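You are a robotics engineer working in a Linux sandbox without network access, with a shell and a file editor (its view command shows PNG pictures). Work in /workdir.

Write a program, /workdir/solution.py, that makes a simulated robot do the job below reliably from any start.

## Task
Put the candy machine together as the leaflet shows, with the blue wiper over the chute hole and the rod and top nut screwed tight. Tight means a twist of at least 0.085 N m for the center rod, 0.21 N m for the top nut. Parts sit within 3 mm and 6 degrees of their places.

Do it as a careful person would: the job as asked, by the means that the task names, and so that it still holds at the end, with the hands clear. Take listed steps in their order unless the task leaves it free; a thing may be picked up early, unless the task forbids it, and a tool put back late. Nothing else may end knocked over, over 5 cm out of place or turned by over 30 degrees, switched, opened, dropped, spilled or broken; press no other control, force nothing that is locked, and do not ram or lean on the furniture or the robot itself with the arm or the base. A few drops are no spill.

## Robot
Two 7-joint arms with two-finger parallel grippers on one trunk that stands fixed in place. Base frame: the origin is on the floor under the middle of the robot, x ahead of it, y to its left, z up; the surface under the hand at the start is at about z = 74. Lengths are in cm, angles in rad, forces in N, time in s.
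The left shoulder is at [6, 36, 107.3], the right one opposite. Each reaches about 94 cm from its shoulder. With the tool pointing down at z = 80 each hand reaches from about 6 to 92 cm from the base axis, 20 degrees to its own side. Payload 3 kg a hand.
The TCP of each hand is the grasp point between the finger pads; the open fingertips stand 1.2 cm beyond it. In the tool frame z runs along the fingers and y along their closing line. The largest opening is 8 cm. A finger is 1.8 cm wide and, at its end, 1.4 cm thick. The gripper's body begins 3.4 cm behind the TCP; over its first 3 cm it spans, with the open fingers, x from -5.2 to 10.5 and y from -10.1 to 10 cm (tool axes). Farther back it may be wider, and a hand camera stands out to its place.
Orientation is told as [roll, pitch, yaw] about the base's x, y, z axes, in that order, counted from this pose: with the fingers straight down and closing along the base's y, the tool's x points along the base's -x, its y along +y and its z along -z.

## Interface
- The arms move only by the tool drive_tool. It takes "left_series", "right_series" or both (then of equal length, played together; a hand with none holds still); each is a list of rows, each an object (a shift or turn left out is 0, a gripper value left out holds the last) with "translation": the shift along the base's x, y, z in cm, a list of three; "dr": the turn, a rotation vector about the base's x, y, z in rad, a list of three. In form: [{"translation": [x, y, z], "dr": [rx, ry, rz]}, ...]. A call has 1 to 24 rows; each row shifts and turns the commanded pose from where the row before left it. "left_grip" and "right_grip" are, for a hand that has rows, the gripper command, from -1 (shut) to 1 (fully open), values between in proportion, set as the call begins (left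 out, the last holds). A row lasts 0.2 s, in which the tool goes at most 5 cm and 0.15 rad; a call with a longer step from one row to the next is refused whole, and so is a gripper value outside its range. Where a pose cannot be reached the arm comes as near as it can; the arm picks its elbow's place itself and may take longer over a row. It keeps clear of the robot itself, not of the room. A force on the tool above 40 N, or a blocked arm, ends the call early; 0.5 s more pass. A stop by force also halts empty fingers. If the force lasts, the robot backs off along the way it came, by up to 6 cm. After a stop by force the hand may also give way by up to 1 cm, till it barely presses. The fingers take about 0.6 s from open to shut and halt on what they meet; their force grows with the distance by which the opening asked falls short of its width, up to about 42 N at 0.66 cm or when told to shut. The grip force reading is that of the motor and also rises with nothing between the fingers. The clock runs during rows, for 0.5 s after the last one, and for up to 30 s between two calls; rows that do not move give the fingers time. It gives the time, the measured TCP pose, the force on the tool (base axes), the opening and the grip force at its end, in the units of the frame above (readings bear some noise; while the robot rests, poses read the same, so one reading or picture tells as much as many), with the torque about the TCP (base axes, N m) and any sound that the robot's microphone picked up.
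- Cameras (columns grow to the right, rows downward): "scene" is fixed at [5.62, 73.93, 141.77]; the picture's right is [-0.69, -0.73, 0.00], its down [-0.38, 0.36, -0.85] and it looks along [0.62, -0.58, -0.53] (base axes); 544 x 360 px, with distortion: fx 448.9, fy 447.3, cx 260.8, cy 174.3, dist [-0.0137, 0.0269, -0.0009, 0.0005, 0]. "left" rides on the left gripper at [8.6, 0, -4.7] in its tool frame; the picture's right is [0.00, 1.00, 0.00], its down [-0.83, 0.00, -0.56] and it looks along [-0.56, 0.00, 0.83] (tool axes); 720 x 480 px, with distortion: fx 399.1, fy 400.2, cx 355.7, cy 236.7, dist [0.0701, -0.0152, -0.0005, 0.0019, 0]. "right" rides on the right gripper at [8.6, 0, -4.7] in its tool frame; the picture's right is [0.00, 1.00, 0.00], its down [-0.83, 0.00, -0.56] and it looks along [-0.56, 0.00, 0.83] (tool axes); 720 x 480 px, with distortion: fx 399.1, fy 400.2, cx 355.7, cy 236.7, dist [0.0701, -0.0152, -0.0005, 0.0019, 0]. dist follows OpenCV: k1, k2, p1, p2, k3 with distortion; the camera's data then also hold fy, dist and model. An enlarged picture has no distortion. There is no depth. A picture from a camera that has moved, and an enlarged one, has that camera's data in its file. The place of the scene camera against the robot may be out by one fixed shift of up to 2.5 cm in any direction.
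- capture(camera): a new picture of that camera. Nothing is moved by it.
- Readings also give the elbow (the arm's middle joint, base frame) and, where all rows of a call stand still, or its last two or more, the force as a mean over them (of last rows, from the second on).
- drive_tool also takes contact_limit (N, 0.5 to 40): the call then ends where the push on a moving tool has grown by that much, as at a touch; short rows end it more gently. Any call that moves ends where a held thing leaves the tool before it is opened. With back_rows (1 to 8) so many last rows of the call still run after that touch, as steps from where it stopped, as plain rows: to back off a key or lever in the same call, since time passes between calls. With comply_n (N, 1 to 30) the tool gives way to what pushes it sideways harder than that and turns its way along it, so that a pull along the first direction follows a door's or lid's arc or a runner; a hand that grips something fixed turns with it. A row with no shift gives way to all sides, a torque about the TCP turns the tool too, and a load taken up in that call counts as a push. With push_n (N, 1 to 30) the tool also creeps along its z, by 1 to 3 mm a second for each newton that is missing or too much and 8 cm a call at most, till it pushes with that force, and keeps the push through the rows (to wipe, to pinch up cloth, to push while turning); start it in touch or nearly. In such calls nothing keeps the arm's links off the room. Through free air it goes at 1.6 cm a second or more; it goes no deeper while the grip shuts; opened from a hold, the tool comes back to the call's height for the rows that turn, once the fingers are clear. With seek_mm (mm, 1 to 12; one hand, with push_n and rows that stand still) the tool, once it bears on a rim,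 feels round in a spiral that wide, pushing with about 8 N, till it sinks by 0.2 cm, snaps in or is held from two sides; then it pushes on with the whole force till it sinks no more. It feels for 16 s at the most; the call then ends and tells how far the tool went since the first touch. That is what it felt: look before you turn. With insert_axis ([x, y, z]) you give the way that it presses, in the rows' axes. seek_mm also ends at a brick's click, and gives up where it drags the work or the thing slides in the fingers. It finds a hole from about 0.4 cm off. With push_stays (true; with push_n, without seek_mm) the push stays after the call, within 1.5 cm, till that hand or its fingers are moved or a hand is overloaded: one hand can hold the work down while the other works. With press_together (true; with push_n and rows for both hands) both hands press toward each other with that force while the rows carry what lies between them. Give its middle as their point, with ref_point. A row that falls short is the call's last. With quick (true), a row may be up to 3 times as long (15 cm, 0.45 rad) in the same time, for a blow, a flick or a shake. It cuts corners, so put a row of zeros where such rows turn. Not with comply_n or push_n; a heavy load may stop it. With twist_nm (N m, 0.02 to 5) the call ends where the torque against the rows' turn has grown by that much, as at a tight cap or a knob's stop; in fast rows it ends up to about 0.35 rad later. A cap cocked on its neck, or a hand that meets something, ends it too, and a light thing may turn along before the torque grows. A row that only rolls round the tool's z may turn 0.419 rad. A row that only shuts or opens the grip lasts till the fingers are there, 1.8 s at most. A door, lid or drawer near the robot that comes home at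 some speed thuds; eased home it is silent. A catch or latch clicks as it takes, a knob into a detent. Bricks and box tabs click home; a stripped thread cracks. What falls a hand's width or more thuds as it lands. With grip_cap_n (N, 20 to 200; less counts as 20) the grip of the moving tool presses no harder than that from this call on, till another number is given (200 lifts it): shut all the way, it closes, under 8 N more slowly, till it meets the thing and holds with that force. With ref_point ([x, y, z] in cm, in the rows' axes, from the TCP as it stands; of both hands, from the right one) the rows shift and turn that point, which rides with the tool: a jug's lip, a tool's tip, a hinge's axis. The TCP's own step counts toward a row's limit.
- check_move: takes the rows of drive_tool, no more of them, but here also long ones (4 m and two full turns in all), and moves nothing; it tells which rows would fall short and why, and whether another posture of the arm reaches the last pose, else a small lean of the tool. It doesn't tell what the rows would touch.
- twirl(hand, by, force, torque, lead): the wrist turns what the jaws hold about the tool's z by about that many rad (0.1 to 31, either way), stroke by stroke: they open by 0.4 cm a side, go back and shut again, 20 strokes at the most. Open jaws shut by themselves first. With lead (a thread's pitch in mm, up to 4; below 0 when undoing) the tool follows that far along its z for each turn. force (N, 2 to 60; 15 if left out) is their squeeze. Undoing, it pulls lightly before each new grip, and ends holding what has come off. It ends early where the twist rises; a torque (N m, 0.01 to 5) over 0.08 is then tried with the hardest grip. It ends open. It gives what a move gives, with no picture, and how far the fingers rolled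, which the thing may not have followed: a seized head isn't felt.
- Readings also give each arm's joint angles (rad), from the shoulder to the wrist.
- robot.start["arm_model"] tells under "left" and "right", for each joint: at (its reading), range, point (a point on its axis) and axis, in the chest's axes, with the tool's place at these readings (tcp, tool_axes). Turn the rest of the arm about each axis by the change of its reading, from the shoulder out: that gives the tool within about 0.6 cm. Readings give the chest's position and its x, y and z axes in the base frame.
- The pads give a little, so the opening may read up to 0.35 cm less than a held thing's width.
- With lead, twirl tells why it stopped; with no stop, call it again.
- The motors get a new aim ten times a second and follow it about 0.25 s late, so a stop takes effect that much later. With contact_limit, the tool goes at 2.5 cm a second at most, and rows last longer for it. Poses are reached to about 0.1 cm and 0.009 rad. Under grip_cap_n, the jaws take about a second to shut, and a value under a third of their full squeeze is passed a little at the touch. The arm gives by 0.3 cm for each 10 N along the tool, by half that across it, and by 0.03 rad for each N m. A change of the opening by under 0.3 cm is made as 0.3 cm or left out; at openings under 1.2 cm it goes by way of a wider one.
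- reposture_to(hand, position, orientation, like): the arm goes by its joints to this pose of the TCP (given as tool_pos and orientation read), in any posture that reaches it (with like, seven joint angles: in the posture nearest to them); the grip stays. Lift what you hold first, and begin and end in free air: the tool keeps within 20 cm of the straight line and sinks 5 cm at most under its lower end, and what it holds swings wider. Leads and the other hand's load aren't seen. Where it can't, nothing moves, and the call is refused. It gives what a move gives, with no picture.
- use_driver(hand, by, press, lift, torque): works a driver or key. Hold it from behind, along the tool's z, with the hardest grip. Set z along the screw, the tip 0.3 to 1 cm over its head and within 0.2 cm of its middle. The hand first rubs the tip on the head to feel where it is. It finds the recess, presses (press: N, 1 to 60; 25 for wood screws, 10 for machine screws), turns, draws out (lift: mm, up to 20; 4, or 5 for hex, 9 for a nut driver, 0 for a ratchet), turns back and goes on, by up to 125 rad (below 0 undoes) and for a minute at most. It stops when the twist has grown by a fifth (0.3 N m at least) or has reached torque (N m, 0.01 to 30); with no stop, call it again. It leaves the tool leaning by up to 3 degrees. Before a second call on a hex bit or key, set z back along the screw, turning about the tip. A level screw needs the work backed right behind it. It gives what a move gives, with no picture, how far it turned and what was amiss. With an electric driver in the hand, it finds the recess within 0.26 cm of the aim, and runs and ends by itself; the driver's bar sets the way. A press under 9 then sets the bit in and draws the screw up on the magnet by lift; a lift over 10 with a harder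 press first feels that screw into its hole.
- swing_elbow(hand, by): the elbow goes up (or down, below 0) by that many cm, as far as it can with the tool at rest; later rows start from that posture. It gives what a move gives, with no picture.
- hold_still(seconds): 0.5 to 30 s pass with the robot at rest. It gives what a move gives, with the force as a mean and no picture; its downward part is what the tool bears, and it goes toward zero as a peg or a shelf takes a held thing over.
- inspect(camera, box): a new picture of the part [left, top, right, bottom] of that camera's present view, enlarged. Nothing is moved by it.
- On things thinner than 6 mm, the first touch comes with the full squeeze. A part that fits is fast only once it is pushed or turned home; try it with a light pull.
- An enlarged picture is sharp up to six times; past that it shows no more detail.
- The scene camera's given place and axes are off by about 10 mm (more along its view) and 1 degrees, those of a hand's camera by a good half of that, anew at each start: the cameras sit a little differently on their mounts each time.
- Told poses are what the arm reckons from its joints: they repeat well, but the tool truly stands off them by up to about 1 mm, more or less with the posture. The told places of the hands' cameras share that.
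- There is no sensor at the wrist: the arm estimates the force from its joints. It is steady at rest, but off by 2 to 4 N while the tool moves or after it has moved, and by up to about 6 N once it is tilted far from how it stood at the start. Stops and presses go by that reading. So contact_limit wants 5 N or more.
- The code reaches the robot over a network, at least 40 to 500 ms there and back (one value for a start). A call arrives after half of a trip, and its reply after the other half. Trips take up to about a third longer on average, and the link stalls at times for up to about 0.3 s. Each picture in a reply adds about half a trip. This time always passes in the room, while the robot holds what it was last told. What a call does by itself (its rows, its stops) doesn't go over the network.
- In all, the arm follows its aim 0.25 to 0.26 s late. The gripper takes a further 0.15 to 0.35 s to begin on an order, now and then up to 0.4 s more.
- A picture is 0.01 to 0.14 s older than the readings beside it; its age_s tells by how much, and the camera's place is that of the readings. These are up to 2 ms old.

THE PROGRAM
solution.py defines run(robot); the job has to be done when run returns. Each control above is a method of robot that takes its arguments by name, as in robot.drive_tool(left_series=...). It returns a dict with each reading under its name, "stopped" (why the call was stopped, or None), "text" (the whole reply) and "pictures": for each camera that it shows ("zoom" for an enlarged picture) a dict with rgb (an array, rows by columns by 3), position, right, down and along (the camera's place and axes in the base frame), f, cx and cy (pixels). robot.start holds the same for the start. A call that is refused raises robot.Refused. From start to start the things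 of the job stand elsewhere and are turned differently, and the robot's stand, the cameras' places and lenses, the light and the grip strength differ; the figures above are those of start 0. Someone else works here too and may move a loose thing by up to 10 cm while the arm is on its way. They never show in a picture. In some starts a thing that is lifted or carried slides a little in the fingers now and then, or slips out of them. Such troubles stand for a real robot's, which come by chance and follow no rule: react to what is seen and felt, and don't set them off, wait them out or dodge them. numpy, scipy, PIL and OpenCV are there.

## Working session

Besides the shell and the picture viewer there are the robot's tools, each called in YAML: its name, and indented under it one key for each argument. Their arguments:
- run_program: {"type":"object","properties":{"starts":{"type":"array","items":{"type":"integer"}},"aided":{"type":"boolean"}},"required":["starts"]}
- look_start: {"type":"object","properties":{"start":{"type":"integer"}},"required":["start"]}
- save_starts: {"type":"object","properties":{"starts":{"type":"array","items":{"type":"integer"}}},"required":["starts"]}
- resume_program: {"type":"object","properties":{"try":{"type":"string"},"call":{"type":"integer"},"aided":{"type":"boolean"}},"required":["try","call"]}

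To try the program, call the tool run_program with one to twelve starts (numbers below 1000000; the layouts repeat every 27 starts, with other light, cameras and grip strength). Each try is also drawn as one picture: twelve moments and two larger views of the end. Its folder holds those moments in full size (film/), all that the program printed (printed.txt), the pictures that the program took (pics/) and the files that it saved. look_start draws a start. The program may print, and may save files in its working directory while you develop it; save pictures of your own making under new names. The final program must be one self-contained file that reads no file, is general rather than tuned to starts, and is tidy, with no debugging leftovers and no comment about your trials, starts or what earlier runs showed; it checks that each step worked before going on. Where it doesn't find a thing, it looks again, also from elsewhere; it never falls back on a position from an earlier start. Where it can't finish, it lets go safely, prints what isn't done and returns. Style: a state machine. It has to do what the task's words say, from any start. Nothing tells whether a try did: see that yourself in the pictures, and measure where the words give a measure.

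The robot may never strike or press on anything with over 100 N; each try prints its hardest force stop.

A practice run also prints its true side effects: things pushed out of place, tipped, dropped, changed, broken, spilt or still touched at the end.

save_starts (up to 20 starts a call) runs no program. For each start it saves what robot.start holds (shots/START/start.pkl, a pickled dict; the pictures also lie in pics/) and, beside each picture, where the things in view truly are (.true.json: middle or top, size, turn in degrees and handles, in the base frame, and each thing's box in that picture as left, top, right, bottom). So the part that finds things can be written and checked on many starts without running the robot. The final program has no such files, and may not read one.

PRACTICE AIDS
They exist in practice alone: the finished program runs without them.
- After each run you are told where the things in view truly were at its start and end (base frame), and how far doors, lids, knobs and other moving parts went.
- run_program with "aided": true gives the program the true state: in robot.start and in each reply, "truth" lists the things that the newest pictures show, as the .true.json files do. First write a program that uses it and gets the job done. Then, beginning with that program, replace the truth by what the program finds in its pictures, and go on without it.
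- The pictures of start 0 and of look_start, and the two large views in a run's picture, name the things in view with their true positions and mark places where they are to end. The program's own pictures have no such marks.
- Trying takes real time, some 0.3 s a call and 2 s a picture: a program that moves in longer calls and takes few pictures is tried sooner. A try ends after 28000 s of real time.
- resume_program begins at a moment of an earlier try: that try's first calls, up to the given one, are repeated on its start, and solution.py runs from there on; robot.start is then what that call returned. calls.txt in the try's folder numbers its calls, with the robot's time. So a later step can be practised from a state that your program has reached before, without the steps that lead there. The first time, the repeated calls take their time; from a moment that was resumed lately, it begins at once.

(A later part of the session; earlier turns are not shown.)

```bash
cd /workdir && cat src/a_geometry* src/b_models*
```

```text
"""Assembles the candy machine of the leaflet with a two-armed robot.

Every part is found by fitting a model of its edges to hand camera pictures. The
same fit tells how a part sits in the fingers and whether it ended in its place.
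Lengths are in cm and angles in rad; a pose is a 4 x 4 matrix.
"""
import copy
import itertools
from collections import Counter, namedtuple
from dataclasses import dataclass, replace
from enum import Enum, auto
from functools import cached_property

import cv2
import numpy as np
from scipy.spatial.transform import Rotation

UP = np.array([0.0, 0.0, 1.0])
rad = np.radians
norm = np.linalg.norm
inverse = np.linalg.inv


# ---------------------------------------------------------------- geometry

def unit(v):
    return v / np.maximum(norm(v, axis=-1, keepdims=True), 1e-9)


def dot(a, b):
    return (a * b).sum(-1)


def turn(vector):
    return Rotation.from_rotvec(vector).as_matrix()


def turn_of(matrix):
    return Rotation.from_matrix(matrix[..., :3, :3]).as_rotvec()


def turn_onto(a, b):
    """The shortest rotation that takes direction a to direction b."""
    axis = np.cross(a, b)
    return turn(unit(axis) * np.arctan2(norm(axis), np.dot(a, b)))


def pose(position=(0, 0, 0), rotation=np.eye(3)):
    T = np.eye(4)
    T[:3, :3], T[:3, 3] = rotation, position
    return T


def spin(angle):
    return pose(rotation=turn(UP * angle))


def lift(height):
    return pose(UP * height)


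def apply(T, points):
    return np.asarray(points, float) @ T[:3, :3].T + T[:3, 3]


def shifted(poses, by):
    poses = np.array(poses)
    poses[..., :3, 3] += by
    return poses


def heading(angle):
    return np.array([np.cos(angle), np.sin(angle), 0.0])


def bearing(v):
    return np.arctan2(v[1], v[0])


def wrap(angle, period=2 * np.pi):
    return (angle + period / 2) % period - period / 2


def angle_between(a, b):
    return np.arctan2(norm(np.cross(a, b)), np.dot(a, b))


def lean_of(T):
    """The angle of a pose's z axis from straight up."""
    return angle_between(T[:3, 2], UP)


def levelled(T, height=0.0):
    """The pose set upright about the point at a height on its axis."""
    return pose(apply(T, height * UP) - height * UP) @ spin(bearing(T[:3, 0]))


def polygon(radius, corners, phase=0.0, centre=(0, 0)):
    a = phase + np.arange(corners) * 2 * np.pi / corners
    return np.c_[np.cos(a), np.sin(a)] * radius + centre


def box(x0, x1, y0, y1):
    return np.array([[x0, y0], [x1, y0], [x1, y1], [x0, y1]], float)


# ---------------------------------------------------------------- shapes

class Region:
    """A filled polygon that answers quickly whether points lie in it."""
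    CELL = 0.02

    def __init__(self, outline):
        outline = np.asarray(outline, float)
        self.corner = outline.min(0) - 3 * self.CELL
        cells = (outline - self.corner) / self.CELL
        self.grid = np.zeros(cells.max(0).astype(int)[::-1] + 4, np.uint8)
        cv2.fillPoly(self.grid, [np.round(cells).astype(np.int32)], 1)

    def holds(self, a, b):
        rows, columns = self.grid.shape
        i = np.clip((b - self.corner[1]) / self.CELL + 0.5, 0, rows - 1).astype(int)
        j = np.clip((a - self.corner[0]) / self.CELL + 0.5, 0, columns - 1).astype(int)
        return self.grid[i, j] > 0


class Shape:
    """A solid round its z axis, with prisms added or cut, and the edges that it shows."""

    def __init__(self, radius, height, profile=None, spacing=0.2, keyed=False):
        self.radius, self.height, self.spacing, self.keyed = radius, height, spacing, keyed
        self.middle = UP * height / 2
        self.clarity = 1.0
        self.lathe = None if profile is None else Region(profile)
        self.prisms, self.blocks = [], []
        self.points, self.tangents = np.zeros((0, 3)), np.zeros((0, 3))
        self.flanks = np.zeros((0, 4))
        self.bulges = []

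    def prism(self, outline, z0, z1, solid=True):
        self.prisms.append((Region(outline), z0, z1, solid))
        self.blocks.append([(x, y, z) for x, y in outline for z in (z0, z1)])

    def _edge(self, points, tangents):
        self.points = np.r_[self.points, points]
        self.tangents = np.r_[self.tangents, tangents]

    def _steps(self, length):
        count = max(1, int(round(length / self.spacing)))
        return (np.arange(count)[:, None] + 0.5) / count

    def line(self, a, b):
        a, b = np.array(a, float), np.array(b, float)
        points = a + self._steps(norm(b - a)) * (b - a)
        self._edge(points, np.tile(unit(b - a), (len(points), 1)))

    def outline(self, corners, z):
        for a, b in zip(corners, np.roll(corners, -1, 0)):
            self.line([*a, z], [*b, z])

    def uprights(self, corners, z0, z1):
        for a in corners:
            self.line([*a, z0], [*a, z1])

    def rim(self, r, z, centre=(0, 0), span=(-np.pi, np.pi)):
        a = span[0] + self._steps(r * (span[1] - span[0]))[:, 0] * (span[1] - span[0])
        c, s = np.cos(a), np.sin(a)
        self._edge(np.c_[centre[0] + r * c, centre[1] + r * s, z + 0 * a], np.c_[-s, c, 0 * a])

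    def flank(self, *profile):
        """A round wall, whose outline in a picture depends on the viewpoint."""
        for a, b in itertools.pairwise(np.array(profile, float)):
            points = a + self._steps(norm(b - a)) * (b - a)
            self.flanks = np.r_[self.flanks, np.c_[points, np.tile(unit(b - a), (len(points), 1))]]

    def bulge(self, radius, half_height, centre, z0, z1):
        """An ellipsoid's wall between the heights z0 and z1."""
        self.bulges.append((np.array([radius, radius, half_height]), UP * centre, z0, z1))

    def edges(self, eye):
        """Points and directions of all edges and outlines as seen from eye."""
        r, z, dr, dz = self.flanks.T
        cosine = (dz * r - dr * (z - eye[2])) / (dz * np.hypot(*eye[:2]) + 1e-9)
        points, tangents = [self.points], [self.tangents]
        seen = abs(cosine) < 0.98
        for side in (1, -1):
            a = bearing(eye) + side * np.arccos(cosine[seen])
            c, s = np.cos(a), np.sin(a)
            points.append(np.c_[r[seen] * c, r[seen] * s, z[seen]])
            tangents.append(np.c_[dr[seen] * c, dr[seen] * s, dz[seen]])
        for axes, centre, z0, z1 in self.bulges:
            to_eye = (eye - centre) / axes
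            share = 1 / max(to_eye @ to_eye, 1.01)
            a = 2 * np.pi * self._steps(2 * np.pi * axes[0])
            u, v = turn_onto(UP, unit(to_eye)).T[:2]
            ring = centre + axes * (share * to_eye + np.sqrt(1 - share) * (np.cos(a) * u + np.sin(a) * v))
            kept = (ring[:, 2] > z0) & (ring[:, 2] < z1)
            points.append(ring[kept])
            tangents.append(unit(axes * (np.cos(a) * v - np.sin(a) * u))[kept])
        points, tangents = np.concatenate(points), np.concatenate(tangents)
        return points, tangents, np.arange(len(points)) >= len(self.points)

    def holds(self, points):
        x, y, z = np.moveaxis(points, -1, 0)
        inside = self.lathe.holds(np.hypot(x, y), z) if self.lathe else np.zeros(z.shape, bool)
        for region, z0, z1, solid in self.prisms:
            inside[(z > z0) & (z < z1) & region.holds(x, y)] = solid
        return inside

    def hides(self, points, eye, start=0.0):
        """Whether the solid lies between the points and the eye (all in its own frame)."""
        rays = unit(eye - points)
        bound = np.hypot(self.radius, self.height / 2)
        closest = ((self.middle - points) * rays).sum(1)
        near = np.maximum(closest - bound, start)
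        far = np.maximum(np.minimum(closest + bound, norm(eye - points, axis=1)), near)
        depth = near[:, None] + (far - near)[:, None] * np.linspace(0, 1, 90)
        return self.holds(points[:, None] + depth[..., None] * rays[:, None]).any(1)


# ---------------------------------------------------------------- models of the things

def turned(profile, rims, flanks, spacing, keyed=False):
    """A shape from its profile, with the indices of its sharp rims and its round walls."""
    profile = np.array(profile, float)
    shape = Shape(*profile.max(0), profile, spacing, keyed)
    for i in rims:
        shape.rim(*profile[i])
    for i in flanks:
        shape.flank(profile[i], profile[i + 1])
    return shape


def hexagon(across_flats):
    return polygon(across_flats / np.sqrt(3), 6)


def square(side):
    return polygon(side / np.sqrt(2), 4, np.pi / 4)


def gear_shape():
    shape = Shape(2.45, 2.8, [(0, 0), (2.2, 0), (2.2, 0.78), (0, 0.78)], 0.12, keyed=True)
    hub = hexagon(2.2)
    shape.prism(hub, 0.7, 2.78)
    shape.prism(polygon(0.55, 24), -1, 4, solid=False)
    shape.uprights(hub, 0.78, 2.78)
    for z in (0.78, 2.78):
        shape.outline(hub, z)
    for z in (0, 2.78):
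        shape.rim(0.547, z)
    for a in np.arange(24) * np.pi / 12:
        tooth = box(2.2, 2.44, -0.117, 0.117) @ turn(UP * a)[:2, :2].T
        shape.prism(tooth, 0, 0.78)
        shape.line([*tooth[1], 0], [*tooth[1], 0.78])
        for z in (0, 0.78):
            shape.rim(2.2, z, span=(a + 0.06, a + 0.2))
            for start, end in itertools.pairwise(tooth):
                shape.line([*start, z], [*end, z])
    return shape


def wheel_shape():
    shape = turned([(0, 0), (4.4, 0), (4.4, 1.1), (1.853, 1.1), (1.853, 2.395), (0, 2.395)],
                   [1, 2, 3, 4], [1, 3], 0.2, keyed=True)
    for centre in polygon(3.095, 6):
        shape.prism(polygon(0.98, 24, 0, centre), -1, 3, solid=False)
        shape.rim(0.977, 0, centre)
        shape.rim(0.977, 1.1, centre)
    shape.spacing = 0.1
    hole = hexagon(2.307)
    shape.prism(hole, -1, 3, solid=False)
    shape.outline(hole, 0)
    shape.outline(hole, 2.395)
    shape.uprights(hole, 0, 2.395)
    return shape


def wiper_shape():
    """The hub stands on the z axis and the fan points along x."""
    shape = turned([(0, 0), (1.3, 0), (1.3, 1.7), (0, 1.7)], [2], [1], 0.1, keyed=True)
    shape.radius = 4.4
    half = 1.043
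    shape.prism([(0, 0)] + [4.39 * heading(a)[:2] for a in np.linspace(-half, half, 20)], 0, 0.24)
    shape.prism(square(0.77), -1, 3, solid=False)
    shape.outline(square(0.77), 0)
    shape.outline(square(0.77), 1.7)
    shape.rim(1.3, 0, span=(1.1, 2 * np.pi - 1.1))
    shape.rim(1.3, 0.24, span=(-1, 1))
    shape.spacing = 0.15
    for z in (0, 0.24):
        shape.rim(4.39, z, span=(-half, half))
        for a in (-half, half):
            shape.line(1.3 * heading(a) + UP * z, 4.39 * heading(a) + UP * z)
    return shape


def rod_shape(foot=0.0):
    profile = [(0, 0), (0.697, 0), (0.697, 1.58), (0.697, 8.58), (0.28, 8.58), (0.28, 10.7), (0.2, 10.9), (0, 10.9)]
    shape = turned(np.add(profile, (0, foot)), [], [1, 2, 4], 0.16)
    shape.spacing = 0.07
    for r, z in ((0.697, 0), (0.697, 1.58), (0.697, 8.58), (0.24, 10.85)):
        shape.rim(r, foot + z)
    return shape


def globe_shape():
    """Clear, so it hides nothing and its edges are faint."""
    shape = Shape(6.6, 11.15, None, 0.25)
    shape.clarity = 0.75
    shape.bulge(6.53, 5.72, 4.41, 1.0, 9.5)
    shape.bulge(6.24, 5.45, 4.41, 1.2, 9.3)
    shape.rim(5.18, 0)
    shape.spacing = 0.14
    for r in (2.39, 2.7):
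        shape.rim(r, 11.15)
        shape.flank((r, 9.9), (r, 11.15))
    return shape


def lid_shape():
    shape = turned([(0.357, 0), (2.17, 0), (2.17, 0.59), (2.895, 0.59), (2.895, 1.39), (0.357, 1.595)],
                   [1, 3, 4], [1, 3], 0.14)
    shape.spacing = 0.07
    shape.rim(0.357, 1.595)
    return shape


def nut_shape():
    return turned([(0.3, 0), (0.79, 0), (0.79, 0.63), (1.4, 0.63), (1.4, 1.53), (1.2, 1.99), (0, 2.25), (0, 1.4),
                   (0.3, 1.4)], [0, 1, 3, 4, 5], [1, 3, 4], 0.08)


def dish_shape():
    return turned([(0, 0), (2.097, 0), (2.097, 0.73), (2.7, 2.0), (2.537, 2.0), (1.89, 0.3), (0, 0.3)],
                  [1, 3, 4, 5], [1, 2], 0.14)


SEAT_X, FLOOR_Z, LEDGE_Z, RIM_Z, SQUARE_Z, POST_Z = 9.41, 6.98, 9.56, 10.1, 11.9, 13.1


def machine_shape():
    """The base stands on the table with its post on the z axis and its chute along x."""
    shape = turned([(0, 0), (6.2, 0), (6.2, 0.95), (5.9, 0.95), (5.4, 7.5), (5.7, LEDGE_Z), (5.7, RIM_Z),
                    (5.284, RIM_Z), (5.284, LEDGE_Z), (4.583, LEDGE_Z), (4.583, FLOOR_Z), (0.5, FLOOR_Z),
                    (0.5, 10.07), (0.3, 10.07), (0.3, POST_Z), (0, POST_Z)], [5, 6, 7, 9], [], 0.25, keyed=True)
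    shape.radius = 7.0
    shape.spacing = 0.12
    shape.rim(1.04, FLOOR_Z, (3.1, 0))
    shape.rim(0.506, 10.07)
    shape.flank((0.31, 12.0), (0.31, 12.9))
    shape.prism(square(0.685), 10, SQUARE_Z)
    shape.outline(square(0.685), SQUARE_Z)
    shape.uprights(square(0.685), 10.07, SQUARE_Z)
    shape.prism(box(5, 6.39, -1.6, 1.6), 3.45, 5.49)
    for side in (-1.608, 1.608):
        shape.line([6.39, side, 3.45], [6.39, side, 5.49])
    for z in (3.45, 5.49):
        shape.line([6.39, -1.608, z], [6.39, 1.608, z])
    shape.spacing = 0.2
    for r in (2.237, 2.597):
        shape.rim(r, 1.306, (SEAT_X, 0))
    shape.rim(3.36, 0.32, (SEAT_X, 0), (-1.2, 1.2))
    return shape


LEAFLET_LEAN, LEAFLET_HALF = rad(30), 21.0


def leaflet_shape():
    """Its foot lies along y, and it faces x."""
    shape = Shape(LEAFLET_HALF, 1.0, None, 0.6, keyed=True)
    top = 29.7 * np.array([-np.sin(LEAFLET_LEAN), 0, np.cos(LEAFLET_LEAN)])
    left, right = np.array([[0, -LEAFLET_HALF, 0.3], [0, LEAFLET_HALF, 0.3]])
    for a, b in itertools.pairwise([left + top, left, right, right + top]):
        shape.line(a, b)
    return shape


def pads_shape(width):
    """The edges of the two dark finger pads in the tool frame, at an opening."""
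    shape = Shape(6.0, 0.6, None, 0.05, keyed=True)
    for side in (-1, 1):
        for a, b in (((0.862, 0.949, -0.45), (0.862, 0.949, 0.85)), ((0.89, 0.1, -0.55), (0.89, 0.8, -0.55)),
                     ((-0.89, 0.1, -0.54), (-0.89, 0.72, -0.54)), ((0.72, 0.1, 1.097), (0.72, 0.8, 1.097)),
                     ((0.7, 0.804, -0.583), (-0.7, 0.804, -0.583)), ((-0.35, 0, -0.53), (-0.78, 0, -0.53))):
            shape.line(*((np.array(p) + [0, width / 2, 0]) * [1, side, 1] for p in (a, b)))
    return shape


def fingers_shape(width):
    """The room that the fingers take up in the tool frame, for what they hide."""
    shape = Shape(width / 2 + 3.5, 1.4)
    shape.middle = np.zeros(3)
    for side in (-1, 1):
        for z0, z1, half, inner, outer in ((-0.65, 1.28, 0.95, -0.04, 1.55), (-1.6, -0.6, 1.05, 0.6, 2.1),
                                           (-3.5, -1.6, 1.15, 0.6, 2.9)):
            shape.prism(box(-half, half, side * (width / 2 + inner), side * (width / 2 + outer)), z0, z1)
    return shape


MACHINE = machine_shape()
FITTED_ROD = rod_shape(SQUARE_Z)
```

```bash
cd /workdir && cat src/c_vision* src/d_hand*
```

```text
# ---------------------------------------------------------------- fitting shapes to pictures

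Fit = namedtuple('Fit', 'pose support')
Sight = namedtuple('Sight', 'points tangents')


class View:
    """A picture without distortion, its camera's pose, and what may stand in the way."""
    DIRECTIONS = 8

    def __init__(self, picture, camera, screens=()):
        rgb = picture['rgb']
        self.filled = np.ones(rgb.shape[:2], np.float32)
        self.f, self.centre = picture['f'], np.array([picture['cx'], picture['cy']])
        if 'dist' in picture:
            lens = np.array([[self.f, 0, picture['cx']], [0, picture['fy'], picture['cy']], [0, 0, 1]])
            ideal = lens.copy()
            ideal[1, 1] = self.f
            rgb, self.filled = (cv2.undistort(layer, lens, np.array(picture['dist']), None, ideal)
                                for layer in (rgb, self.filled))
        self.rgb = rgb
        self.size = np.array(rgb.shape[1::-1])
        self.camera, self.eye = camera, camera[:3, 3]
        self.screens = list(screens)
        self._blurred, self._fields = {}, {}

    def project(self, points):
        local = (points - self.eye) @ self.camera[:3, :3]
        return self.f * local[..., :2] / np.maximum(local[..., 2:], 0.5) + self.centre

    def rays(self, pixels):
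        xy = (np.asarray(pixels, float) - self.centre) / self.f
        return unit(np.concatenate([xy, np.ones_like(xy[..., :1])], -1) @ self.camera[:3, :3].T)

    def at_height(self, pixels, z):
        rays = self.rays(pixels)
        return self.eye + rays * (z - self.eye[2]) / np.minimum(rays[..., 2:], -1e-3)

    def scale(self, point):
        """Pixels per cm at a point."""
        return self.f / max((point - self.eye) @ self.camera[:3, 2], 2.0)

    def contains(self, pixels, margin=4):
        return ((pixels > margin) & (pixels < self.size - 1 - margin)).all(-1)

    def free(self, hulls=()):
        """1 where the picture shows the room; 0 on the fingers, on the hulls and beyond its border."""
        free = (self.filled > 0.99).astype(np.float32)
        fingers = [apply(place, corners) for shape, place in self.screens[:1] for corners in shape.blocks]
        for corners in [*fingers, *hulls]:
            cv2.fillConvexPoly(free, cv2.convexHull(self.project(corners).astype(np.int32)), 0)
        return cv2.erode(free, np.ones((7, 7), np.uint8), borderValue=0)

    @cached_property
    def tones(self):
        """Redness, blueness and brightness as logarithms, against those of the wood in the picture."""
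        red, green, blue = np.moveaxis(np.log(cv2.GaussianBlur(self.rgb.astype(np.float32), (0, 0), 0.8) + 4), -1, 0)
        tones = np.stack([red - green, blue - green, green], -1)
        sample = tones[::6, ::6][self.free()[::6, ::6] > 0]
        yellowness = sample[:, 0].clip(max=0.3) - sample[:, 1]
        return tones - np.median(sample[yellowness > np.percentile(yellowness, 80) - 0.2], 0)

    def blurred(self, sigma):
        """The picture on a tone scale that favours dark areas, and its gradient noise."""
        step = max(0, round(2 * np.log2(sigma / 0.8)))
        if step not in self._blurred:
            tones = np.log(self.rgb.astype(np.float32) + 24)
            tones = cv2.GaussianBlur(tones, (0, 0), 0.8 * 2 ** (step / 2))
            noise = np.median(norm(tones[1::3, ::3][:100] - tones[::3, ::3][:100], axis=-1))
            self._blurred[step] = tones, noise + 2e-4
        return self._blurred[step]

    def edge_field(self, slack):
        """For each direction and place, how clear an edge lies within slack pixels."""
        step = max(0, round(np.log2(slack / 1.5)))
        if step not in self._fields:
            shrink = 2 ** max(0, step - 1)
            tones, noise = self.blurred(max(1.1, 0.5 * shrink))
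            gx, gy = (cv2.Sobel(tones, cv2.CV_32F, *d) / 8 for d in ((1, 0), (0, 1)))
            xx, yy, xy = (gx * gx).sum(-1), (gy * gy).sum(-1), (gx * gy).sum(-1)
            layers = []
            for a in np.arange(self.DIRECTIONS) * np.pi / self.DIRECTIONS:
                c, s = np.cos(a), np.sin(a)
                across = np.sqrt(abs(s * s * xx + c * c * yy - 2 * c * s * xy))
                along = np.sqrt(abs(c * c * xx + s * s * yy + 2 * c * s * xy))
                edge = np.maximum(across - 1.2 * along - noise, 0).astype(np.float32)
                edge = cv2.dilate(edge / (edge + 5 * noise), np.ones((shrink + 1,) * 2, np.uint8))
                edge = cv2.GaussianBlur(edge[::shrink, ::shrink], (0, 0), 1.2 if step else 0.7)
                layers.append(edge - 0.5 * cv2.blur(edge, (15, 15)))
            self._fields[step] = np.stack(layers), shrink
        return self._fields[step]

    def sight(self, shape, T):
        """The edge points of a shape at pose T that this view should show."""
        eye = apply(inverse(T), self.eye)
        points, tangents, smooth = shape.edges(eye)
        world = apply(T, points)
        seen = self.contains(self.project(world))
        seen &= norm(np.cross(unit(points - eye), tangents), axis=1) > 0.25
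        outward = unit(points * [1, 1, 0]) * np.where(smooth, 0.06, 0.0)[:, None]
        seen[seen] = ~shape.hides((points + outward)[seen], eye, 0.12)
        for other, place in self.screens:
            into = inverse(place)
            seen[seen] = ~other.hides(apply(into, world[seen]), apply(into, self.eye), 0.05)
        return Sight(points[seen], tangents[seen])

    def edges_near(self, pixels, normals, reach):
        """Offsets and strengths of the three best edges across each point."""
        step = max(0.5, reach / 9)
        tones, noise = self.blurred(max(0.8, 0.9 * step))
        offsets = np.arange(-11, 12) * step
        tangents = normals[:, ::-1] * [1, -1]
        lines = []
        for side in (-1.5, 0, 1.5):
            at = pixels[:, None] + offsets[:, None] * normals[:, None] + side * max(step, 1) * tangents[:, None]
            lines.append(cv2.remap(tones, at.astype(np.float32), None, cv2.INTER_CUBIC, None, cv2.BORDER_REPLICATE))
        mean = sum(lines) / 3
        slope = norm(mean[:, 2:] - mean[:, :-2], axis=-1) / (2 * step)
        sideways = norm(lines[2] - lines[0], axis=-1)[:, 2:-2] / (3 * max(step, 1))
        before, here, after = slope[:, :-2], slope[:, 1:-1], slope[:, 2:]
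        peak = (here > before) & (here >= after) & (here > 1.8 * noise) & (sideways < 0.6 * here)
        place = offsets[2:-2] + step * 0.5 * (before - after) / np.minimum(before - 2 * here + after, -1e-9)
        strength = np.where(peak, here / (here + 8 * noise), 0)
        best = np.argsort(-strength, 1)[:, :3]
        return np.take_along_axis(place, best, 1), np.take_along_axis(strength, best, 1)


def picture_normals(view, points, tangents):
    pixels = view.project(points)
    return pixels, unit(view.project(points + 0.01 * tangents) - pixels)[:, ::-1] * [1, -1]


def nudged(T, steps, pivot):
    """Poses moved by steps (shift, then rotation vector) about a point of their own."""
    T = np.broadcast_to(T, steps.shape[:-1] + (4, 4))
    moved = T.copy()
    moved[..., :3, :3] = turn(steps[..., 3:]) @ T[..., :3, :3]
    moved[..., :3, 3] += steps[..., :3] + (T[..., :3, :3] - moved[..., :3, :3]) @ pivot
    return moved


def paired(shapes, views):
    """Each view with its shape; shapes is one for all views, or a list."""
    return list(zip(shapes if isinstance(shapes, list) else itertools.repeat(shapes), views))


def support(shapes, T, views, tolerance=0.04):
    """The share of the edges that should show at this pose and do."""
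    found = []
    for shape, view in paired(shapes, views):
        sight = view.sight(shape, T)
        if len(sight.points):
            pixels, normals = picture_normals(view, apply(T, sight.points), sight.tangents @ T[:3, :3].T)
            limit = max(1.0, tolerance * view.scale(apply(T, shape.middle)))
            offsets, strengths = view.edges_near(pixels, normals, 3 * limit)
            found.append((np.minimum(2.5 * strengths, 1) * np.exp(-0.5 * (offsets / limit) ** 2)).max(1))
    return float(np.concatenate(found).sum() / (sum(map(len, found)) + 8)) / shape.clarity if found else 0.0


def refine(shapes, T, views, reaches=(0.3, 0.15, 0.08), spread=(2, 2, 2, 1, 1, 1), axes=np.eye(3), anchor=None):
    """Moves a pose till its edges lie on those in the views.

    spread tells how far the shifts along the axes and the turns about them may
    plausibly stray from the anchor pose.
    """
    anchor = T if anchor is None else anchor
    stiffness = np.kron(np.eye(2), axes.T) / np.maximum(spread, 1e-4)[:, None]
    for reach in reaches:
        matches = []
        for shape, view in paired(shapes, views):
            sight = view.sight(shape, T)
            if len(sight.points):
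                pixels, normals = picture_normals(view, apply(T, sight.points), sight.tangents @ T[:3, :3].T)
                span = max(3.0, reach * view.scale(apply(T, shape.middle)))
                matches.append((view, sight.points, pixels, normals, span, *view.edges_near(pixels, normals, span)))
        for width in (0.7, 0.5, 0.35, 0.25, 0.18):
            pivot = apply(T, shape.middle)
            rows = [stiffness]
            errors = [stiffness @ np.r_[apply(anchor, shape.middle) - pivot, turn_of(anchor @ inverse(T))]]
            for view, points, pixels, normals, span, offsets, strengths in matches:
                world = apply(T, points)
                now = view.project(world)
                gaps = offsets - ((now - pixels) * normals).sum(1, keepdims=True)
                weights = strengths / (1 + (gaps / (width * span)) ** 2) ** 2
                pick = np.arange(len(gaps)), weights.argmax(1)
                weight = np.sqrt(weights[pick]) / (width * span)
                slope = np.stack([((view.project(world + 1e-3 * d) - now) * normals).sum(1) for d in np.eye(3)], 1) / 1e-3
                rows.append(np.c_[slope, np.cross(world - pivot, slope)] * weight[:, None])
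                errors.append(gaps[pick] * weight)
            step = np.linalg.lstsq(np.concatenate(rows), np.concatenate(errors), rcond=None)[0]
            T = nudged(T, step, shape.middle)
    return Fit(T, support(shapes, T, views))


def likeness(shape, poses, sights, slack):
    """A quick, blurred measure of edge support for many poses at once."""
    total, count = np.zeros(len(poses)), 8
    for view, sight in sights:
        field, shrink = view.edge_field(slack * view.scale(apply(poses[0], shape.middle)))
        keep = np.linspace(0, len(sight.points) - 1, min(len(sight.points), 130)).astype(int)
        rotations = poses[:, :3, :3].transpose(0, 2, 1)
        world = sight.points[keep] @ rotations + poses[:, None, :3, 3]
        pixels = view.project(world)
        ahead = view.project(world + 0.02 * sight.tangents[keep] @ rotations) - pixels
        layer = np.round(np.arctan2(ahead[..., 1], ahead[..., 0]) * len(field) / np.pi).astype(int) % len(field)
        u, v = np.moveaxis(np.clip(np.round(pixels / shrink), 0, np.array(field.shape[:0:-1]) - 1).astype(int), -1, 0)
        total += (field[layer, v, u] * view.contains(pixels)).sum(1)
        count += len(keep)
    return total / count


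def scatter(shape, guess, spread, samples, axes):
    """Poses within a spread of shifts and turns; the last turn is about the shape's own axis."""
    steps = np.random.default_rng(0).uniform(-1, 1, (samples, 6)) * spread
    steps[0] = 0
    poses = nudged(guess, steps * [1, 1, 1, 1, 1, 0] @ np.kron(np.eye(2), axes.T), shape.middle)
    poses[:, :3, :3] = poses[:, :3, :3] @ turn(steps[:, 5:] * UP)
    return poses


def search(shape, guess, views, spread, samples=2500, keep=3, grain=1.0, axes=np.eye(3)):
    """The best fit within about the given spread of a guessed pose."""
    chance = np.random.default_rng(0)
    spread = np.array(spread, float)
    poses = scatter(shape, guess, spread, samples, axes)
    sights = [(view, view.sight(shape, guess)) for view in views]
    lever = np.array([1, 1, 1] + [1 / shape.radius] * 3)
    for slack in grain * np.array([0.35, 0.2, 0.1]):
        leaders = distinct(shape, poses, likeness(shape, poses, sights, slack), 12, 1.5 * slack)
        steps = chance.normal(size=(len(leaders), 90, 6)) * np.minimum(0.6 * slack * lever, spread / 2)
        steps[:, 0] = 0
        poses = nudged(np.repeat(leaders, 90, 0), steps.reshape(-1, 6) @ np.kron(np.eye(2), axes.T), shape.middle)
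    leaders = distinct(shape, poses, likeness(shape, poses, sights, 0.08 * grain), keep, 0.25 * grain)
    reaches = grain * np.array([0.3, 0.15, 0.08])
    return best_fit(refine(shape, T, views, reaches, spread, axes) for T in leaders)


def search_among(shape, guesses, views, spread, samples=2500):
    """The best fit round the likeliest of several guesses."""
    def promise(guess):
        sights = [(view, view.sight(shape, guess)) for view in views]
        return likeness(shape, scatter(shape, guess, np.array(spread), 700, np.eye(3)), sights, 0.35).max()

    likeliest = sorted(guesses, key=promise)[-3:] if len(guesses) > 3 else guesses
    return best_fit(search(shape, guess, views, spread, samples, 2) for guess in likeliest)


def best_fit(fits):
    return max(fits, key=lambda fit: fit.support)


def unless_better(fit, rival, margin=0.06):
    return rival if rival.support > fit.support + margin else fit


def distinct(shape, poses, scores, count, apart):
    """The best poses that differ from one another by more than apart (cm, at the rim)."""
    marks = (poses[:, :3] @ np.array([[0, 0, shape.radius], [0, 0, 0], [0, shape.height, 0], [1, 1, 1]]))
    marks[:, :, 2] *= shape.keyed
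    chosen, scores = [], scores.copy()
    while len(chosen) < count and np.isfinite(scores.max()):
        chosen.append(scores.argmax())
        scores[norm(marks - marks[chosen[-1]], axis=1).max(1) < apart] = -np.inf
    return poses[chosen]


# ---------------------------------------------------------------- the hands

DOWN = np.diag([-1.0, 1.0, -1.0])
CAMERA_SLANT = rad(34.25)
NOMINAL_MOUNT = pose([8.56, 0, -4.69], turn([0, -CAMERA_SLANT, 0]) @ turn(UP * np.pi / 2))
PICTURE = np.array([720, 480])
WIDEST = 8.0
UPPER_ARM, FOREARM, FOREARM_KINK = 32.65, 39.27, rad(12.1)
WRIST_BACK, WRIST_ASIDE, WRIST_RANGE = 20.7, 8.8, rad(162)
ELBOW_ROOM = 3.5
HOME_REACH = 44.0


def tool_pose(position, yaw=0.0, pitch=0.0):
    """The fingers point down; pitch leans the wrist away from the camera's side."""
    return pose(position, turn(UP * yaw) @ turn([0, pitch, 0]) @ DOWN)


def lean_and_yaw(T):
    """A tool's orientation as a turn about the upright, then a lean about a level axis."""
    lean = turn_onto(-UP, T[:3, 2])
    return turn_of(lean), bearing(-(lean.T @ T[:3, 0]))


class Trouble(Exception):
    """A step did not work out."""


class NoWay(Trouble):
    """No way leads to a place; nothing has been disturbed."""


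class Hand:
    """One arm with its gripper and its camera. load is the part it holds, at pose hold in the tool frame."""

    def __init__(self, robot, side):
        self.robot, self.side = robot, side
        start = robot.start
        self.chest, self.model = start['chest position'], start['arm_model'][side]
        self.shoulder = np.add(self.chest, self.model['point'][0])
        self.outward = 1 if side == 'left' else -1
        self.middle_yaw = -self.outward * rad(45)
        self.mount = NOMINAL_MOUNT
        self.load = self.hold = self.clasped = None
        self.lens = {key: start['pictures'][side][key] for key in ('f', 'cx', 'cy')}
        self.note(start)
        self.pose = self.measured

    def note(self, reply):
        side = self.side
        rotation = Rotation.from_euler('xyz', reply[side + '_orientation']).as_matrix()
        self.measured = pose(reply[side + '_tool_pos'], rotation @ DOWN)
        self.width = reply[side + '_width']
        self.force = np.array(reply[side + '_force'])
        self.torque = np.array(reply[side + '_wrist_torque'])
        self.joints = np.array(reply[side + '_joint angles'])
        self.elbow = np.array(reply[side + '_elbow'])
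        self.reply = reply
        return reply

    def take(self, part, place):
        self.load, self.hold, self.clasped = part, inverse(self.measured) @ place, self.width
        part.pose, part.placed = None, False

    def release(self):
        part, self.load = self.load, None
        part.pose = self.held_pose()
        return part

    def held_pose(self):
        return self.measured @ self.hold

    def tool_for(self, place):
        return place @ inverse(self.hold)

    def points(self):
        """Points of the hand and its load in the tool frame."""
        return np.concatenate([HAND_BODY, finger_points(self.width)] + ([apply(self.hold, self.load.points())] if self.load else []))

    def own_move(self, control, **options):
        """Runs a control that chooses the tool's way by itself."""
        reply = self.note(getattr(self.robot, control)(hand=self.side, **options))
        self.pose = self.measured
        return reply

    def rows(self, path):
        """The rows for a path, in the steps that the robot resolves, and the pose at which they end."""
        rows, at = [], self.pose
        for T in path:
            shift, vector = np.round((T - at)[:3, 3], 2), np.round(turn_of(T @ inverse(at)), 4)
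            rows.append({'translation': shift.tolist(), 'dr': vector.tolist()})
            at = pose(at[:3, 3] + shift, turn(vector) @ at[:3, :3])
        return rows, at

    def drive(self, path, **options):
        """Goes through the poses, a row each. Tells why it was stopped, if it was."""
        for first in range(0, len(path), 24):
            rows, end = self.rows(path[first:first + 24])
            reply = self.note(self.robot.drive_tool(**{self.side + '_series': rows}, **options))
            short = norm((self.measured - end)[:3, 3]) > 0.7 or norm(turn_of(self.measured @ inverse(end))) > 0.05
            stopped = reply['stopped'] or short and 'it fell short'
            self.pose = self.measured if stopped else end
            if self.load and self.width < self.clasped - 0.5:
                raise Trouble(f'the {self.release().name} slipped out of the fingers')
            if stopped:
                return stopped
        return None

    def posture(self, poses):
        """With the elbow up: reach to spare, the wrist's bend, and its turn from the middle of its range."""
        z = poses[..., :3, 2]
        flange = poses[..., :3, 3] - WRIST_BACK * z - self.shoulder
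        forearm = unit(flange)
        for _ in range(3):
            ahead = forearm + 0.35 * unit(flange)
            outward = unit(ahead - dot(ahead, z)[..., None] * z)
            wrist = flange - WRIST_ASIDE * outward
            reach = norm(wrist, axis=-1)
            cosine = (FOREARM ** 2 + reach ** 2 - UPPER_ARM ** 2) / (2 * FOREARM * reach)
            dip = np.arccos(np.clip(cosine, -1, 1)) - np.arcsin(wrist[..., 2] / reach) + FOREARM_KINK
            forearm = np.cos(dip)[..., None] * unit(wrist * [1, 1, 0]) - np.sin(dip)[..., None] * UP
        bend = np.arctan2(dot(forearm, outward), dot(forearm, z))
        yaw = np.arctan2(dot(outward, -poses[..., :3, 1]), dot(outward, -poses[..., :3, 0]))
        return UPPER_ARM + FOREARM - reach, bend, wrap(yaw - self.middle_yaw)

    def ease(self, poses):
        """How far inside the arm's limits the poses lie, in about cm."""
        spare, bend, yaw = self.posture(poses)
        return np.min([spare, 1.6 + 4 * bend, 12 * (WRIST_RANGE - abs(yaw))], 0)

    def way(self, start, end, step=4.0, turn_step=0.13):
        """Poses on a straight line, turning the way round that the wrist allows."""
        (lean0, yaw0), (lean1, yaw1) = lean_and_yaw(start), lean_and_yaw(end)
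        swing = wrap(bearing(end[:3, 3] - self.shoulder) - bearing(start[:3, 3] - self.shoulder))
        yaw = self.posture(end)[2] - self.posture(start)[2] + swing
        yaw += wrap(yaw1 - yaw0 - yaw)
        shift = end[:3, 3] - start[:3, 3]
        count = int(np.ceil(max(norm(shift) / step, np.hypot(abs(yaw), 1.3 * norm(lean1 - lean0)) / turn_step, 0.5)))
        return [pose(start[:3, 3] + share * shift,
                     turn(lean0 + share * (lean1 - lean0)) @ turn(UP * (yaw0 + share * yaw)) @ DOWN)
                for share in np.arange(1, count + 1) / count]

    def move(self, target, step=4.0, **options):
        return self.drive(self.way(self.pose, target, step), **options)

    def shift(self, by, step=4.0, **options):
        return self.move(pose(by) @ self.pose, step, **options)

    def glide(self, target, point, **options):
        """Goes to a target in ever shorter legs, making up for how far friction holds a point of the tool aside."""
        approach = unit(target[:3, 3] - self.pose[:3, 3])
        distance = norm(target[:3, 3] - self.pose[:3, 3])
        offset = np.zeros(3)
        for left, step in ((1.5, 0.5), (0.8, 0.25), (0.35, 0.15), (0.0, 0.12)):
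            if left < distance:
                aim = shifted(target, -left * approach)
                stopped = self.move(shifted(aim, offset), step, **options)
                if stopped:
                    return stopped
                offset += 0.8 * (apply(aim, point) - apply(self.measured, point)) * [1, 1, 0]
        return None

    def back_off(self, distance, **options):
        return self.move(self.pose @ lift(-distance), 1.0, **options)

    def feel_in(self):
        """Presses lightly down and feels round for the way in."""
        self.drive([self.pose] * 2, push_n=8, seek_mm=3, insert_axis=[0, 0, -1])
        self.pose = self.measured

    def set_width(self, width, **options):
        command = float(np.clip(2 * width / WIDEST - 1, -1, 1))
        self.drive([self.pose], **{self.side + '_grip': command}, **options)

    def rest(self, seconds=0.5):
        self.note(self.robot.hold_still(seconds=seconds))

    def picture(self, box=None):
        if box is None:
            return self.robot.capture(camera=self.side)['pictures'][self.side]
        return self.robot.inspect(camera=self.side, box=[int(edge) for edge in box])['pictures']['zoom']

    def look(self, point=None, size=None, screens=()):
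        """A view of everything, or an enlarged one of about size cm round a point."""
        self.rest()
        box = None
        if point is not None:
            x, y, z = apply(inverse(self.measured @ self.mount), point)
            f = self.lens['f'] / max(z, 1.0)
            half = np.clip(f * size / 2, 40, 240) * PICTURE / PICTURE[1]
            centre = np.clip([self.lens['cx'] + f * x, self.lens['cy'] + f * y], half, PICTURE - half)
            box = np.r_[centre - half, centre + half]
        return View(self.picture(box), self.measured @ self.mount, [(fingers_shape(self.width), self.measured), *screens])

    def can_follow(self, corners):
        """Asks the robot whether the tool can go through these poses."""
        path = [T for a, b in itertools.pairwise([self.pose, *corners]) for T in self.way(a, b, 20, 0.5)]
        return 'fall short' not in self.robot.check_move(**{self.side + '_series': self.rows(path[:24])[0]})['text']

    def follow(self, corners):
        """Goes by way of the corners, and halts to put the elbow up wherever that is about to stick out."""
        path, least = [], 0
        for a, b in itertools.pairwise([self.pose, *corners]):
            if not np.allclose(a, b):
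                path += self.way(a, b) + [b]
        while path:
            count = max(least, [*self.elbow_sticks_out(path), True].index(True))
            stopped = self.drive(path[:count])
            path, least = path[count:], 2
            if stopped:
                return stopped
            if path:
                self.raise_elbow()
        return None

    def links(self, joints):
        """The places and axes of the arm's joints, and the TCP, at these angles."""
        T, places, axes = pose(self.chest), [], []
        for place, axis, angle in zip(np.array(self.model['point']), unit(np.array(self.model['axis'])), joints - self.model['at']):
            places.append(apply(T, place))
            axes.append(T[:3, :3] @ axis)
            T = T @ pose(place, turn(axis * angle)) @ pose(-place)
        return np.array(places), np.array(axes), apply(T, self.model['tcp'])

    def elbow_sticks_out(self, path):
        """For each pose of a path, whether the elbow will stand out sideways, where the room is not known.

        The arm follows its tool with the least motion of its joints, so the elbow drifts.
        """
        joints = self.joints
        places, axes, tcp = self.links(joints)
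        for a, b in itertools.pairwise([self.pose, *path]):
            jacobian = np.c_[np.cross(axes, tcp - places), 100 * axes].T
            joints = joints + np.linalg.pinv(jacobian, 0.01) @ np.r_[(b - a)[:3, 3], 100 * turn_of(b @ inverse(a))]
            places, axes, tcp = self.links(joints)
            elbow, wrist = self.outward * (places[3:5] - self.shoulder)[:, 1]
            yield bool(elbow > max(ELBOW_ROOM, wrist / 2 + 1))

    def raise_elbow(self):
        self.own_move('swing_elbow', by=20)

    def elbow_swing(self):
        """The angle by which the elbow is off its highest place."""
        axis = unit(apply(self.measured, -WRIST_BACK * UP) - self.shoulder)
        return abs(np.arcsin(unit(np.cross(axis, self.elbow - self.shoulder)) @ UP))

    def calibrate(self):
        """Finds how the camera sits on the hand from the finger pads in its pictures."""
        shapes, views = [], []
        for width, boxes in ((8, [(70, 340, 280, 480), (440, 340, 650, 480)]), (1.2, [(255, 340, 465, 480)]),
                             (4, [(200, 280, 520, 480)])):
            self.set_width(width)
            self.rest()
            for box in boxes:
                shapes.append(pads_shape(self.width))
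                views.append(View(self.picture(box), NOMINAL_MOUNT))
        rough = search(shapes[-1], np.eye(4), views[-1:], [1.6, 1.2, 1.8, 0.005, 0.005, 0.005], 20000, grain=0.5)
        fit = refine(shapes, rough.pose, views, (0.1, 0.06, 0.04, 0.02, 0.02), (2, 2, 2, 0.1, 0.1, 0.1))
        self.mount = inverse(fit.pose) @ NOMINAL_MOUNT
        return fit.support
```

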